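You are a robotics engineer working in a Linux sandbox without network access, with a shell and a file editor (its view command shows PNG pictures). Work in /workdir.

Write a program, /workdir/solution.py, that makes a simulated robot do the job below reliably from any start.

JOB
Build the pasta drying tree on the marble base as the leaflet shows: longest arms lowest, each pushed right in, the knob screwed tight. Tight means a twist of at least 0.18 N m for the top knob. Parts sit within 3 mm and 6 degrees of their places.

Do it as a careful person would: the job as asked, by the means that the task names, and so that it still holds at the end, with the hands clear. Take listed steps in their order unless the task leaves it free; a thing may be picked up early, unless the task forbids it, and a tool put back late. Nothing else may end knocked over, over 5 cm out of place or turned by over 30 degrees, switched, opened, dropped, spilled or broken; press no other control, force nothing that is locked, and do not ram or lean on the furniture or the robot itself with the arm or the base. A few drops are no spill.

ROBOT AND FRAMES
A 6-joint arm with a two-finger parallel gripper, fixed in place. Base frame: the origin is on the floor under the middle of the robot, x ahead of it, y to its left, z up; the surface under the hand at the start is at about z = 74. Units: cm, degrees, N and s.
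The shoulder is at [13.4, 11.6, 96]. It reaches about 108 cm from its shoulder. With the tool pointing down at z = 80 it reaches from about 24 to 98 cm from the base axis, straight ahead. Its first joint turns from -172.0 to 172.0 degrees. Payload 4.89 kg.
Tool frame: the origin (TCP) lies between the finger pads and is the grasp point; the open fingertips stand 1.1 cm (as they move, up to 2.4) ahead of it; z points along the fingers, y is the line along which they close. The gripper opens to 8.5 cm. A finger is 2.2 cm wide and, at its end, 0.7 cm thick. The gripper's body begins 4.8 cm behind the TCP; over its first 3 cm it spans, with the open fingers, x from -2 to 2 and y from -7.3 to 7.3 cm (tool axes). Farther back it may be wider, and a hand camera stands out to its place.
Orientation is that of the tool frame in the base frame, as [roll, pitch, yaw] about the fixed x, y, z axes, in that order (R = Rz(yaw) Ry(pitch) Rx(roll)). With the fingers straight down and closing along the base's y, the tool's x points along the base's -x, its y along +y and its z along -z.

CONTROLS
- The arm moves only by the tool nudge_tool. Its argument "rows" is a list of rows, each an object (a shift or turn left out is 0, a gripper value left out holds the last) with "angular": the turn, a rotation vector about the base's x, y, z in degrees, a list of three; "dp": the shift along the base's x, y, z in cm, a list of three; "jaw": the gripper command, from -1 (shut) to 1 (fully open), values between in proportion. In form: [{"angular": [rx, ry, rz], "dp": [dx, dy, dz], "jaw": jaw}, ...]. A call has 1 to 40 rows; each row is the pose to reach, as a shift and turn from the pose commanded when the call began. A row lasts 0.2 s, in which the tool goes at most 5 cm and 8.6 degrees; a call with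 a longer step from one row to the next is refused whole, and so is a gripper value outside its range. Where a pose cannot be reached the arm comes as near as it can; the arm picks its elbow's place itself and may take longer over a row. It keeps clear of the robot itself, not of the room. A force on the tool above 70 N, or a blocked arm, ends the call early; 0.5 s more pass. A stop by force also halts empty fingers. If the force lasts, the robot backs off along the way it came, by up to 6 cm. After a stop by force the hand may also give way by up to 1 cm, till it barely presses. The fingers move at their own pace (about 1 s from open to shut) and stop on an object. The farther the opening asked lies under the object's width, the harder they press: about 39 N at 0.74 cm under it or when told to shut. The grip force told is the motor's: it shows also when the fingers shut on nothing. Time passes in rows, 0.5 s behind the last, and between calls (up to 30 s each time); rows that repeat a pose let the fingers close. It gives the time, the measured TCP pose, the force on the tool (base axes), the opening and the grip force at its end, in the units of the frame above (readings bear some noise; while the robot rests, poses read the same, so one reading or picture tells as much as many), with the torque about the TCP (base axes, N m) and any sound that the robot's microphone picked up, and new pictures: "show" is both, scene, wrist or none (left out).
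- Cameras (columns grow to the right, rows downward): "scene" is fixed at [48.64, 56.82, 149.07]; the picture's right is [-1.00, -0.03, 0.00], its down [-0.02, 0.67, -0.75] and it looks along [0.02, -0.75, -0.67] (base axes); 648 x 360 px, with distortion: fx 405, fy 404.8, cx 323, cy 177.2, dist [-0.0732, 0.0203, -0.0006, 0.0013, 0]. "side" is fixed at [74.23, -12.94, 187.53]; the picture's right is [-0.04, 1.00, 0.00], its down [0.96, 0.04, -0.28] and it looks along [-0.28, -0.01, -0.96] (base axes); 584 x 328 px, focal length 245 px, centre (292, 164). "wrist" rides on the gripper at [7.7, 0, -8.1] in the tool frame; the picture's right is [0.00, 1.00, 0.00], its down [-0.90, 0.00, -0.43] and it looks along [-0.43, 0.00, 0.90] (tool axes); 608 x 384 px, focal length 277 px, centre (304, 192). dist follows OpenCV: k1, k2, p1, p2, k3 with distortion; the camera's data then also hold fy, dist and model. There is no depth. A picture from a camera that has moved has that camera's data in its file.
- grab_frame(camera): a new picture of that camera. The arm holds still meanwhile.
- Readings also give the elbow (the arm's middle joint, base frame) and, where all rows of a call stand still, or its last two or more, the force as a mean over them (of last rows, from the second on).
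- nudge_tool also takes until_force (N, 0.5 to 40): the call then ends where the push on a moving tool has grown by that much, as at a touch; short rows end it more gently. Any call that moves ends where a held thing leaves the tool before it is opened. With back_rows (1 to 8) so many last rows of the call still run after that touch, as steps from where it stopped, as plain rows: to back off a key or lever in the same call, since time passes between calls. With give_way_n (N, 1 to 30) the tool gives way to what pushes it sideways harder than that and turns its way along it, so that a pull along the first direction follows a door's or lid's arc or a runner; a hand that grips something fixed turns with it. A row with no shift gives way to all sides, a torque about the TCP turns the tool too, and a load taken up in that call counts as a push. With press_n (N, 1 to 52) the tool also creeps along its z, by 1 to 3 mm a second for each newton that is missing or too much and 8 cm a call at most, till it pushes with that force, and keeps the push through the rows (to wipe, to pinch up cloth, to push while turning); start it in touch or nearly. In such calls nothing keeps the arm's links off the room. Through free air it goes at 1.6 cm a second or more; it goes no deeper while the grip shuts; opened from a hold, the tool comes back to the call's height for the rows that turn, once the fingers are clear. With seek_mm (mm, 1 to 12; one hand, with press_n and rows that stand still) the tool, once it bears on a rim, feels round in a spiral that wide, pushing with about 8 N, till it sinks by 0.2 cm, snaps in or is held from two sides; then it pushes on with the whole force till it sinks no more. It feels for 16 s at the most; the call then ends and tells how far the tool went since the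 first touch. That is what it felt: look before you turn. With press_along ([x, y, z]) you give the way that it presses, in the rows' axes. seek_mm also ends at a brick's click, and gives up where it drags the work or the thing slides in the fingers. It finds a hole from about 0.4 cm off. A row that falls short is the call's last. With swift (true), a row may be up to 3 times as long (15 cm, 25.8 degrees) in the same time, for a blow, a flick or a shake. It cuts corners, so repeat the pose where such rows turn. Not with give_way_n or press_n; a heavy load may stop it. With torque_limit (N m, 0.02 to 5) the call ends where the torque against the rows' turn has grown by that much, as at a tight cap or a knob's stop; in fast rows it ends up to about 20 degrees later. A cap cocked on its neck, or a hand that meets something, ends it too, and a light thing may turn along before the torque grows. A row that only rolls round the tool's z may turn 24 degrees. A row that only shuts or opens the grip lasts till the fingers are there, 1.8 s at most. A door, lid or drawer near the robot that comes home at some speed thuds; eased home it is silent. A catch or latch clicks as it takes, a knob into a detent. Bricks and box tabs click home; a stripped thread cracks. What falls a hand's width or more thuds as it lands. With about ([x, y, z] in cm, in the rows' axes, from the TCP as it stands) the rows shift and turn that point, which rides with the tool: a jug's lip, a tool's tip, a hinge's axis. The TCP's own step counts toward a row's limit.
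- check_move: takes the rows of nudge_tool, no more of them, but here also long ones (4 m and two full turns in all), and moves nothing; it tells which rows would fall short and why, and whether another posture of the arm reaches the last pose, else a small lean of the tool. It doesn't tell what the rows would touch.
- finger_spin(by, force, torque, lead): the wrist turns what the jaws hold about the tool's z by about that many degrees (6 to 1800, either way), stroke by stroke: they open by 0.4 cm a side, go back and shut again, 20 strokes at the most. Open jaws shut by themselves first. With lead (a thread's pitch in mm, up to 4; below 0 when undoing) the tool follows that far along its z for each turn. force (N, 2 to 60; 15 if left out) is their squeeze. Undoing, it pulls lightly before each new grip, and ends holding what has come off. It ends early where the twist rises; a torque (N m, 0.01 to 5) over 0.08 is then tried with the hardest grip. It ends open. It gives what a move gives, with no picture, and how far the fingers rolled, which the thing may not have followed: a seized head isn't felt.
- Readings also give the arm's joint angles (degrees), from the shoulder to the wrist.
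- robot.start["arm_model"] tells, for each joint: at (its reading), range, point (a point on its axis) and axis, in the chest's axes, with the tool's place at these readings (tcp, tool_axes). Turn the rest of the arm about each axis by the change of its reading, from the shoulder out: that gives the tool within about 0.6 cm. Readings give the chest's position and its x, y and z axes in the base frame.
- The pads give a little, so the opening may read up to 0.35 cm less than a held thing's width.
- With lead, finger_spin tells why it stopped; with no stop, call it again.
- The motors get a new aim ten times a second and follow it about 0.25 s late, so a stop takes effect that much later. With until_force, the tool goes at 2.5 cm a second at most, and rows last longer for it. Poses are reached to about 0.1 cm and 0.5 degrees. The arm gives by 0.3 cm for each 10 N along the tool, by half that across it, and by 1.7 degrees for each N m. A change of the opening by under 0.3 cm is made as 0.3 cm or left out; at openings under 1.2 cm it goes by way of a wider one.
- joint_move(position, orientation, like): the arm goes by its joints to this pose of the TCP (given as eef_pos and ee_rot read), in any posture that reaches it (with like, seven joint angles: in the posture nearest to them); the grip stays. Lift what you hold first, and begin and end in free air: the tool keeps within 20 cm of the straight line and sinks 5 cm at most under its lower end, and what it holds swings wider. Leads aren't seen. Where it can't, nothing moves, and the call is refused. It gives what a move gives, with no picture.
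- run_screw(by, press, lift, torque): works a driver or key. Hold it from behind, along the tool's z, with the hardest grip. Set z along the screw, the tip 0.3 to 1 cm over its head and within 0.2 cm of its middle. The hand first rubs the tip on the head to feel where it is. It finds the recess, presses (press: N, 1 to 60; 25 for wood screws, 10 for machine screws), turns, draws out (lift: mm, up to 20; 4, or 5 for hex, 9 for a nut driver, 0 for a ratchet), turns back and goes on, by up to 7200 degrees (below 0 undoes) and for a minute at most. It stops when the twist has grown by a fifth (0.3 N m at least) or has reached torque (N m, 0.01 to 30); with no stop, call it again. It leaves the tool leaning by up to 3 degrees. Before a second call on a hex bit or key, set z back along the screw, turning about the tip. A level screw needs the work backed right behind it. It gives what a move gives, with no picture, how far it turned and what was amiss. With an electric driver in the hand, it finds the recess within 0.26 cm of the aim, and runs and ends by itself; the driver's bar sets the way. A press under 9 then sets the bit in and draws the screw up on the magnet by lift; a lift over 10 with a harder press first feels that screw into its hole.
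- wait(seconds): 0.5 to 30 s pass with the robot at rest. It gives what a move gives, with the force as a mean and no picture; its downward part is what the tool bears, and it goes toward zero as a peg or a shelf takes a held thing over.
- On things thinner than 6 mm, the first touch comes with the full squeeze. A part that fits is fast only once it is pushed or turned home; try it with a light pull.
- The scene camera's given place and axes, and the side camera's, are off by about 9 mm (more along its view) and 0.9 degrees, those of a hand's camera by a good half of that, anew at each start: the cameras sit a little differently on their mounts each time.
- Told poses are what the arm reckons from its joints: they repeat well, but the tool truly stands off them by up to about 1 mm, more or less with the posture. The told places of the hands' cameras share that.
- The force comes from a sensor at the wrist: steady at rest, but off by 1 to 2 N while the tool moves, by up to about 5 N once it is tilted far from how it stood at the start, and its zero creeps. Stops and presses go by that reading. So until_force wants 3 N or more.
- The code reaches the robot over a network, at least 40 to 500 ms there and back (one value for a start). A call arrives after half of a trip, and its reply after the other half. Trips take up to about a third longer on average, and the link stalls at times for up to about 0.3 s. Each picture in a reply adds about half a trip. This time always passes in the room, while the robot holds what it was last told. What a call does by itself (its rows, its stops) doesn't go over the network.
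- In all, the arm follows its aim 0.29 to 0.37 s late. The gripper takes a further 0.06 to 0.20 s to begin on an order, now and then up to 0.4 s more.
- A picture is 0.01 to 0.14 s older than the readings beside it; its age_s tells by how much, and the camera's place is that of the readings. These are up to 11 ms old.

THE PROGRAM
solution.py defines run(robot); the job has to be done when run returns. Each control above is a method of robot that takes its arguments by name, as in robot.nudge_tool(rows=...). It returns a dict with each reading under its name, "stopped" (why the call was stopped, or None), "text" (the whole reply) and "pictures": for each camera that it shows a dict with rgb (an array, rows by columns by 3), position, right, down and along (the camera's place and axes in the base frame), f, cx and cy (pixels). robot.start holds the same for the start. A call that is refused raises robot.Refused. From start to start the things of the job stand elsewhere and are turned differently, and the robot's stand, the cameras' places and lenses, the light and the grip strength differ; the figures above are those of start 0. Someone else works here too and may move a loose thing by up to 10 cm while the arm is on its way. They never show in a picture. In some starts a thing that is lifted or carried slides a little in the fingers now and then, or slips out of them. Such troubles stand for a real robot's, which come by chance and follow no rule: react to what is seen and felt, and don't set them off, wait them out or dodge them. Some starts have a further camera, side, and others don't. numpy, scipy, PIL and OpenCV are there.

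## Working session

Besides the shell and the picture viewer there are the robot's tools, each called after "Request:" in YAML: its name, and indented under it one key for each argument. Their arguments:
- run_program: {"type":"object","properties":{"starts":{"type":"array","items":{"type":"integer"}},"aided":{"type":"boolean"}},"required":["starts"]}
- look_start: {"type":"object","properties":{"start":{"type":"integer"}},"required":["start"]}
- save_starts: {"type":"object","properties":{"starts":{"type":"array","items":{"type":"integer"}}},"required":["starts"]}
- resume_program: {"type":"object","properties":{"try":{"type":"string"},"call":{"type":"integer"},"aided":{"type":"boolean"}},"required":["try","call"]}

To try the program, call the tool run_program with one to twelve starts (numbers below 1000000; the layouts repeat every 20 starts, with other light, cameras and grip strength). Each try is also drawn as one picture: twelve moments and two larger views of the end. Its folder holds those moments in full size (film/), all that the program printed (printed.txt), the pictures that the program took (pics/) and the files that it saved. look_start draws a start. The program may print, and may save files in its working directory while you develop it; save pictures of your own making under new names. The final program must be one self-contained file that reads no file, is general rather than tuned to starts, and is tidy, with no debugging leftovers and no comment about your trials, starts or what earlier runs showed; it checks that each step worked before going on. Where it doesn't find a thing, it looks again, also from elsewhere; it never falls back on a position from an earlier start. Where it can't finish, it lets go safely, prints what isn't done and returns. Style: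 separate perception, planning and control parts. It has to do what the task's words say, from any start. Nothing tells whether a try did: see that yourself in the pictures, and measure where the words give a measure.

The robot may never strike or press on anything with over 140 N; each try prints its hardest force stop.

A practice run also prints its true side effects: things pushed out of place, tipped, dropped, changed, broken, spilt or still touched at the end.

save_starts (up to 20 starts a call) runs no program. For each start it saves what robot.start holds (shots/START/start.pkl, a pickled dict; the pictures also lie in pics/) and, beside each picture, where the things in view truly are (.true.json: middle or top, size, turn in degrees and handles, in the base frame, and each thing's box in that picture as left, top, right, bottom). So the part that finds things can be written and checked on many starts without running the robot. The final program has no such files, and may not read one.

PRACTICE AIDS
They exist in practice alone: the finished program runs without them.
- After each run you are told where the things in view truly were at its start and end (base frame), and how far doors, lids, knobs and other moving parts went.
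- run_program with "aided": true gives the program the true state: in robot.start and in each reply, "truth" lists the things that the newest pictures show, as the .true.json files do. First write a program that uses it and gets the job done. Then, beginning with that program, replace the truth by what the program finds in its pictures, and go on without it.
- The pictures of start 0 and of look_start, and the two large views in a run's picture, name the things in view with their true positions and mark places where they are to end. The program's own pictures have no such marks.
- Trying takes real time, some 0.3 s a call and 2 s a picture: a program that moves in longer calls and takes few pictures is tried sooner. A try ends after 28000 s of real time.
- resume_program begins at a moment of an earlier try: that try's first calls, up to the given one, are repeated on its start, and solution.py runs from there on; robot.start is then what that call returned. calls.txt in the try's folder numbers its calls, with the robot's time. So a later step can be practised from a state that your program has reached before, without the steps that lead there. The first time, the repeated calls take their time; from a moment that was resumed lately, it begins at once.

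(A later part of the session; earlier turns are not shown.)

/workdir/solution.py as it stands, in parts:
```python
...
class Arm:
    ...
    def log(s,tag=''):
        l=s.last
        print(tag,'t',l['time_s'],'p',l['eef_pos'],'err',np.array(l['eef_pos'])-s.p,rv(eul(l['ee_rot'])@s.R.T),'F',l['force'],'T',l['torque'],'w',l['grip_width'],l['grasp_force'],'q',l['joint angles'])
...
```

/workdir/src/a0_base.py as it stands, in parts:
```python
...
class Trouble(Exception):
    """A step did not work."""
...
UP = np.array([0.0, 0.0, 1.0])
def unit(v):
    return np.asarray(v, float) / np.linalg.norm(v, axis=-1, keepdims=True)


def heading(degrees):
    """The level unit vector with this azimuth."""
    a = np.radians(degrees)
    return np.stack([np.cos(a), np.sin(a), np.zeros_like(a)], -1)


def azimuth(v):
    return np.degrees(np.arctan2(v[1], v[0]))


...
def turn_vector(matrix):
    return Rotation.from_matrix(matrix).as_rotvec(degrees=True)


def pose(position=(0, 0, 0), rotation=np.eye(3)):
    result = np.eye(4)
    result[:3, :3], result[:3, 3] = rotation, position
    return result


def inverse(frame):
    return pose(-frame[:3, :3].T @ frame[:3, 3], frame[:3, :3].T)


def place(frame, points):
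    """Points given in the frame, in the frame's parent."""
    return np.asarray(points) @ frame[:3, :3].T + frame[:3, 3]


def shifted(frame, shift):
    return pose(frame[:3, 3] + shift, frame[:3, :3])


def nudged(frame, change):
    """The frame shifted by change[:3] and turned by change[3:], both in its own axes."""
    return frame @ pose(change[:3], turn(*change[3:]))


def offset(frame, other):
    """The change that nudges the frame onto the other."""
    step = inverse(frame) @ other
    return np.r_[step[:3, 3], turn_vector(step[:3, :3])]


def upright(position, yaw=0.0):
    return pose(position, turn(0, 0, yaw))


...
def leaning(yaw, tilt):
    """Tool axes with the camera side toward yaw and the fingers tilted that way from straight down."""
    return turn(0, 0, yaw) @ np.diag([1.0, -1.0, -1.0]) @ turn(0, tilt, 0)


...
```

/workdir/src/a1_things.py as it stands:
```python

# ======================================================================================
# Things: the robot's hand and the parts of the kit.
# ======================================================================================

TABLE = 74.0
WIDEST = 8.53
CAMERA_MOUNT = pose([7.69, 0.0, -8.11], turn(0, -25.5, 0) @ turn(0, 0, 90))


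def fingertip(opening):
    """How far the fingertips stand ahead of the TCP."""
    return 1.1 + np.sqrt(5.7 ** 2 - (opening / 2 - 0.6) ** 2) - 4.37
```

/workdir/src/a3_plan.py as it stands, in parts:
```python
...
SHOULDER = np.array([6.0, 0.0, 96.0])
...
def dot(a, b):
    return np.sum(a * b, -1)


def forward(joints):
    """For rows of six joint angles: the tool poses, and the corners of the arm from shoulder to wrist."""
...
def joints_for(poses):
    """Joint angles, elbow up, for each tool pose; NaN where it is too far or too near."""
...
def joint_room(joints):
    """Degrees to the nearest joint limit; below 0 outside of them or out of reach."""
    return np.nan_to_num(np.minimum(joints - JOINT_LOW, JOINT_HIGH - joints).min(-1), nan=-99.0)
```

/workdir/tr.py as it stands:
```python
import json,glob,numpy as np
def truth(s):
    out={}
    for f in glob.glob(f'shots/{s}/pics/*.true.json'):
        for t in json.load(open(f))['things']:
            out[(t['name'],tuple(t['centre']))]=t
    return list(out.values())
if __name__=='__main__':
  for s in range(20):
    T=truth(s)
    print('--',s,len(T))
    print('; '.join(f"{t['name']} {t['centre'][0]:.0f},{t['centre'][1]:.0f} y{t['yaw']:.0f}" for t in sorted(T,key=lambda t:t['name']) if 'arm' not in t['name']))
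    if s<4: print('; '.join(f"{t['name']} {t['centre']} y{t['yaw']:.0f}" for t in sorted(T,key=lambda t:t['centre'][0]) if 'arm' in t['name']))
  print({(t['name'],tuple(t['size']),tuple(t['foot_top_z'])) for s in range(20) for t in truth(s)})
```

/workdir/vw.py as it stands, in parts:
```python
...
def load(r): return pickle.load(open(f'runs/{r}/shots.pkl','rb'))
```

```bash
cd /workdir && cat >> src/a3_plan.py <<'E'

@dataclass
class Solid:
    """A box (three half sizes) or a cylinder along z (radius and half length) to keep clear of."""
    frame: np.ndarray
    half: tuple

    def distance(self, points):
        local = np.abs((points - self.frame[:3, 3]) @ self.frame[:3, :3])
        if len(self.half) == 2:
            local = np.stack([np.hypot(local[..., 0], local[..., 1]), local[..., 2]], -1)
        over = local - self.half
        return np.linalg.norm(np.maximum(over, 0), axis=-1) + np.minimum(over.max(-1), 0)


STAND = Solid(upright(SHOULDER - 30 * UP), (21.0, 24.0))
# The arm as balls: (link, share of the way along it, radius).
ARM_BALLS = np.array([(0, s, 6.5) for s in (0.4, 0.55, 0.7, 0.85)] + [(1, s, 8.0) for s in (0, 0.5, 1)]
                     + [(2, s, 5.5) for s in np.linspace(0.15, 0.87, 7)]
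                     + [(3, 0, 7.0), (3, 0.5, 5.5), (3, 1, 7.0), (4, 0.5, 5.5), (4, 1, 7.0)])


def hand_balls(opening):
    """The gripper and its camera as balls (x, y, z, radius) in the tool frame."""
    gap, tip = opening / 2, fingertip(opening)
    pad = [(0, 0), (0.75, 0), (1.25, 0.7), (1.25, 1.7), (1.25, 2.7), (1.25, 3.7), (0, 1.5)]
    knuckle = 4.4 + opening / 8
    finger = [(x, gap + y, tip - back, 0.05) for x in (-1.1, -0.37, 0.37, 1.1) for y, back in pad]
    finger += [(0, gap + 0.9, tip - 4.4, 1.6), (0, (gap + 0.9 + knuckle) / 2, (tip - 10.9) / 2, 2.1),
               (0, knuckle, -6.5, 2.3), (0, 2.2, -7.0, 2.7)]
    body = [(0, 0, -6.8, 2.5), (0, 0, -10, 4.3), (0, 0, -13.5, 4.6), (0, 0, -17, 4.8), (0, 0, -20.5, 4.8),
            (8.2, 0, -9.2, 2.0), (5.5, 0, -10, 1.8), (-4, 0, -9.7, 2.8)]
    return np.vstack([finger, np.array(finger) * (1, -1, 1, 1), body])


def segment_distance(points, start, end):
    along = (end - start)[:, None]
    share = np.clip(dot(points - start[:, None], along) / dot(along, along), 0, 1)
    return np.linalg.norm(points - start[:, None] - share[..., None] * along, axis=-1)


def clearance(joints, balls, solids):
    """For each posture the least gap that the arm, with these balls on its tool, leaves."""
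    poses, corners = forward(joints)
    hand = balls[:, :3] @ poses[:, :3, :3].transpose(0, 2, 1) + poses[:, None, :3, 3]
    link, share = ARM_BALLS[:, 0].astype(int), ARM_BALLS[:, 1:2]
    points = np.concatenate([corners[:, link] * (1 - share) + corners[:, link + 1] * share, hand], 1)
    radii = np.r_[ARM_BALLS[:, 2], balls[:, 3]]
    gaps = [(solid.distance(points) - radii).min(1) for solid in solids]
    gaps.append((STAND.distance(points[:, 14:]) - radii[14:]).min(1))
    for link, radius in ((0, 7.0), (2, 5.0)):
        gaps.append((segment_distance(hand, corners[:, link], corners[:, link + 1]) - radius - balls[:, 3]).min(1))
    return np.min(gaps, 0)


def sweep(start, end, step):
    """Postures from one to another, about step degrees apart."""
    return np.linspace(start, end, int(np.abs(end - start).max() / step) + 2)


def effort(start, end):
    return np.abs((end - start) * (2.0, 2.0, 1.5, 1.0, 1.0, 1.0)).max(-1)


def waypoints(end, balls, solids):
    """Postures in free air above and around a tool pose from which that pose can be reached."""
    joints = joints_for([end])[0]
    inward = unit((SHOULDER - end[:3, 3]) * (1, 1, 0))
    moves = [rise * UP + pull * inward - back * end[:3, 2] for rise, (pull, back)
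             in product((0, 5, 11, 18, 27, 38), ((0, 0), (0, 6), (8, 0), (18, 0), (30, 0), (-8, 0)))]
    own = clearance(joints[None], balls, solids)[0]
    found = []
    for via in joints_for([shifted(end, move) for move in moves]):
        if joint_room(via) > -3:
            gaps = clearance(sweep(joints, via, 2.0), balls, solids)
            if gaps.min() > min(own - 0.15, 1.0) and gaps[-1] > 1.5:
                found.append(via)
    return found


def route(start, goal, balls, solids):
    """The quickest clear way between two tool poses, as the postures at its corners."""
    first, last = joints_for([start, goal])
    if joint_room(last) < -3:
        raise Trouble("the pose is out of reach")
    direct = clearance(sweep(first, last, 1.5), balls, solids)
    if direct.min() > min(direct[0] - 0.15, direct[-1] - 0.15, 2.0) and effort(first, last) < 25 or direct.min() > 2:
        return [first, last]
    pairs = product(waypoints(start, balls, solids), waypoints(goal, balls, solids))
    for a, b in sorted(pairs, key=lambda ab: effort(first, ab[0]) + effort(*ab) + effort(ab[1], last)):
        if all(clearance(sweep(a, b, step), balls, solids).min() > 1.5 for step in (15.0, 2.0)):
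            return [first, a, b, last]
    raise Trouble("no clear way was found")


def viewpoints(target, distance, yaws, tilts, row=150):
    """Tool poses whose camera sees the target at this distance, in this row of its middle column."""
    sight = place(CAMERA_MOUNT, distance * unit([0, (row - 192) / 277, 1]))
    axes = [leaning(yaw, tilt) for yaw, tilt in product(yaws, tilts)]
    return np.array([pose(target - each @ sight, each) for each in axes])


def cheapest(poses, costs, balls, solids, gap=2.0):
    """The pose of least cost among those that are in reach and clear, or None."""
    joints = joints_for(poses)
    able = np.flatnonzero(joint_room(joints) > 3)
    able = able[clearance(joints[able], balls, solids) > gap] if len(able) else able
    return poses[able[np.argmin(np.asarray(costs)[able])]] if len(able) else None

E
cat > src/a4_control.py <<'E'

# ======================================================================================
# Control: moves, the gripper and pictures.
# ======================================================================================

class Arm:
    """Drives the robot and keeps track of where its tool is."""

    def __init__(self, robot):
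        self.robot = robot
        self.reply = robot.start
        self.pose = self.measured()
        self.jaw = WIDEST
        self.mount = Mount()

    def measured(self):
        return pose(self.reply["eef_pos"], Rotation.from_euler("xyz", self.reply["ee_rot"], degrees=True).as_matrix())

    @property
    def opening(self):
        return self.reply["grip_width"]

    @property
    def force(self):
        return np.array(self.reply["force"])

    def send(self, poses, **options):
        """Runs one row for each pose. Returns whether a touch ended the move."""
        while poses:
            rows = []
            for each in poses[:40]:
                swing = turn_vector(each[:3, :3] @ self.pose[:3, :3].T)
                if np.linalg.norm(swing) > 165:
                    break
                rows.append({"dp": (each - self.pose)[:3, 3].tolist(), "angular": swing.tolist(),
                             "jaw": float(np.clip(2 * self.jaw / WIDEST - 1, -1, 1))})
            self.reply = self.robot.nudge_tool(rows=rows, **options)
            self.pose, poses = poses[len(rows) - 1], poses[len(rows):]
            miss = offset(self.pose, self.measured())
            if self.reply["stopped"] or np.linalg.norm(miss[:3]) > 1.0 or np.linalg.norm(miss[3:]) > 3.0:
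                self.pose = self.measured()
                if not options:
                    raise Trouble(self.reply["stopped"] or "the arm fell short of its aim")
                return True
        return False

    def move(self, *goals, step=3.0, **options):
        """Goes straight from goal to goal, by at most step for each row."""
        poses, last = [], self.pose
        for goal in goals:
            change = offset(last, goal)
            count = int(max(np.linalg.norm(change[:3]) / step, np.linalg.norm(change[3:]) / 6.0)) + 1
            poses += [nudged(last, change * (i + 1) / count) for i in range(count)]
            last = goal
        return self.send(poses, **options)

    def follow(self, corners):
        """Goes through these postures, with a short halt at each."""
        poses = [self.pose]
        for start, end in zip(corners, corners[1:]):
            if np.abs(end - start).max() < 0.01:
                continue
            way = forward(sweep(start, end, 0.4))[0]
            for here, onward in zip(way, way[1:]):
                change = offset(poses[-1], onward)
                if np.linalg.norm(change[:3]) > 4.8 or np.linalg.norm(change[3:]) > 8.3:
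                    poses.append(here)
            poses += [way[-1]] * 2
        self.send(poses[1:])

    def set_jaws(self, opening):
        self.jaw = opening
        self.send([self.pose])

    def look(self):
        """A picture from the hand camera, once the arm has settled."""
        self.reply = self.robot.nudge_tool(rows=[{}], show="wrist")
        view = View(self.reply["pictures"]["wrist"], self.mount, self.opening)
        self.pose = view.tool
        return view

E
cat > src/a2_see.py <<'E'

# ======================================================================================
# Perception
# ======================================================================================

@dataclass
class Mount:
    """How the hand camera truly sits against its told place: a shift and a turn in its own axes."""
    error: tuple = (0.0,) * 6


class View:
    """One picture with its camera."""

    def __init__(self, picture, mount=None, opening=None):
        self.rgb = np.asarray(picture["rgb"])
        axes = np.c_[picture["right"], picture["down"], picture["along"]]
        self.told = pose(picture["position"], Rotation.from_matrix(axes).as_matrix())
        self.focal = np.array([picture["f"], picture.get("fy") or picture["f"]])
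        self.centre = np.array([picture["cx"], picture["cy"]])
        self.lens = picture.get("dist")
        self.mount, self.opening = mount or Mount(), opening
        self.tool = self.told @ inverse(CAMERA_MOUNT)

E
cat > dev/rec.py <<'E'

# ---------------- development harness ----------------
import pickle, time, sys
np.set_printoptions(precision=3, suppress=True, linewidth=170)
class Rec:
    def __init__(s, robot):
        s.r = robot; s.start = robot.start; s.Refused = robot.Refused; s.log = [('start', {}, robot.start)]
    def __getattr__(s, name):
        f = getattr(s.r, name)
        def call(**kw):
            try: r = f(**kw)
            except Exception as e:
                s.log.append((name, kw, {'refused': str(e)})); raise
            s.log.append((name, kw, r)); return r
        return call
    def save(s): pickle.dump(s.log, open('log.pkl', 'wb'))
E
cat > dev/e12.py <<'E'
def run(robot):
    robot=Rec(robot)
    try: explore(robot)
    finally: robot.save()
def explore(robot):
    arm=Arm(robot)
    unknown=[Solid(upright([0,0,0]),(300,300,0.1))]
    scene=View(robot.start['pictures']['scene'])
    sight=scene.told[:3,2];aim=scene.told[:3,3]+sight*(TABLE-scene.told[2,3])/sight[2]
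    out=unit((aim-SHOULDER)*(1,1,0));side=np.cross(UP,out)
    unknown=[Solid(upright(SHOULDER*(1,1,0)+out*140+52*UP,azimuth(out)),(100,200,51))]
    arm.move(shifted(arm.pose,UP*(114-arm.pose[2,3])))
    balls=hand_balls(WIDEST)
    tilts=np.arange(-20,56,5);yaws=np.arange(0,360,10)
    spots=[(45,-10),(45,12),(15,12),(15,-10),(-15,-10),(-15,12),(-45,12),(-45,-10)]
    if arm.pose[:3,3]@side<aim@side: spots=[(-u,v) for u,v in spots]
    for i,(u,v) in enumerate(spots):
        P=viewpoints(aim+u*side+v*out,50,yaws,tilts,150)
        cost=np.abs(np.tile(tilts,len(yaws))-17)+.15*np.abs(joints_for(P)[:,5]-(-100 if i<4 else 100))
        g=cheapest(P,cost,balls,unknown)
        if g is None: print('none',i);continue
        t=time.time();r=route(arm.pose,g,balls,unknown);print(i,len(r),time.time()-t)
        arm.follow(r);v=arm.look();print(offset(g,v.tool))
    base=np.array([t for t in robot.start['truth'] if 'base' in t['name']][0]['centre'])
    top=np.r_[base[:2],100.7];az=azimuth(-(base-SHOULDER))
    for d in (135,80,25,-30,-85,-140):
        P=viewpoints(top,10,[az+d],[-20],110)
        g=cheapest(P,[0],balls,unknown,-1.5)
        if g is None: print('none',d);continue
        arm.follow(route(arm.pose,g,balls,[Solid(upright(SHOULDER*(1,1,0)+out*140+50*UP,azimuth(out)),(100,200,51))]));v=arm.look();print(offset(g,v.tool))
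    arm.move(shifted(arm.pose,UP*6))
    az+=180
    for s in (4,-4):
        g=pose(np.r_[base[:2],107]-heading(az)*10+heading(az+90)*s,leaning(az,60))
        arm.follow(route(arm.pose,g,balls,[Solid(upright(top),(2,2))]))
        g=shifted(g,-8*UP+heading(az)*4);arm.move(g);v=arm.look();print(offset(g,v.tool))
        arm.move(shifted(g,8*UP-heading(az)*4))
    arm.set_jaws(0);arm.look()
E
cat src/a0_base.py src/a1_things.py src/a2_see.py src/a3_plan.py src/a4_control.py dev/rec.py dev/e12.py > solution.py
cat > fake.py <<'E'
# kinematic stand-in for the robot, for dry runs of moves
import pickle,sys,numpy as np
from scipy.spatial.transform import Rotation as Ro
from tr import truth
class Fake:
    class Refused(Exception): pass
    def __init__(s,n,G):
        s.start=pickle.load(open(f'/workdir/shots/{n}/start.pkl','rb'));s.start['truth']=truth(n);s.G=G
        s.p=np.array(s.start['eef_pos']);s.R=Ro.from_euler('xyz',s.start['ee_rot'],degrees=True).as_matrix();s.t=0;s.w=8.53
    def nudge_tool(s,rows,show=None,**k):
        assert 1<=len(rows)<=40
        lp,lR=s.p,s.R
        for r in rows:
            p=s.p+r.get('dp',0);R=Ro.from_rotvec(r.get('angular',[0,0,0]),degrees=True).as_matrix()@s.R
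            assert np.linalg.norm(p-lp)<5 and Ro.from_matrix(R@lR.T).magnitude()<np.radians(8.6)
            lp,lR=p,R;s.t+=.2
        s.p,s.R=lp,lR;s.t+=.7
        C=s.G['pose'](s.p,s.R)@s.G['CAMERA_MOUNT']
        pic=dict(s.start['pictures']['wrist'],position=C[:3,3],right=C[:3,0],down=C[:3,1],along=C[:3,2])
        return dict(stopped=None,eef_pos=s.p,ee_rot=Ro.from_matrix(s.R).as_euler('xyz',degrees=True),grip_width=s.w,force=[0,0,0],pictures={'wrist':pic},time_s=s.t)
if __name__=='__main__':
    G={};exec(open('solution.py').read(),G)
    for n in range(20):
        f=Fake(n,G);G['print']=lambda *a:print(*a) if a[0]=='none' else None
        G['explore'](f);print(n,f.t)
E
python fake.py
```

```text
Traceback (most recent call last):
  File "/workdir/fake.py", line 25, in <module>
    G['explore'](f);print(n,f.t)
    ~~~~~~~~~~~~^^^
  File "<string>", line 425, in explore
  File "/workdir/fake.py", line 24, in <lambda>
    f=Fake(n,G);G['print']=lambda *a:print(*a) if a[0]=='none' else None
                                                  ^^^^^^^^^^^^
ValueError: The truth value of an array with more than one element is ambiguous. Use a.any() or a.all()
```

```bash
cd /workdir && sed -i "s/if a\[0\]=='none'/if str(a[0])=='none'/" fake.py && time python fake.py
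```

```text
0 74.00000000000036
1 74.00000000000037
2 73.40000000000036
3 72.20000000000034
4 67.80000000000028
5 73.60000000000035
6 72.60000000000035
7 67.40000000000028
8 68.40000000000029
9 73.80000000000035
10 68.00000000000028
11 73.80000000000037
12 73.20000000000036
13 69.2000000000003
14 73.20000000000036
15 73.60000000000036
16 69.4000000000003
17 74.00000000000036
18 73.60000000000036
19 73.60000000000036
real	0m16.726s
user	0m16.413s
sys	0m0.309s
```

```bash
cd /workdir && python - <<'E'
s=open('dev/e12.py').read()
s=s.replace("[Solid(upright(top),(2,2))]","[Solid(upright(top),(2,2)),Solid(upright(SHOULDER*(1,1,0)+out*140+50*UP,azimuth(out)),(100,200,51))]")
open('dev/e12.py','w').write(s)
E
cat src/a0_base.py src/a1_things.py src/a2_see.py src/a3_plan.py src/a4_control.py dev/rec.py dev/e12.py > solution.py; python fake.py | tr '\n' ' '
```

```text
0 74.00000000000036 1 74.00000000000037 2 73.40000000000036 3 72.20000000000034 4 67.80000000000028 5 73.60000000000035 6 72.60000000000035 7 67.40000000000028 8 68.40000000000029 9 73.80000000000035 10 68.00000000000028 11 73.80000000000037 12 73.20000000000036 13 69.2000000000003 14 73.20000000000036 15 73.60000000000036 16 69.4000000000003 17 74.00000000000036 18 73.60000000000036 19 73.60000000000036 
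```

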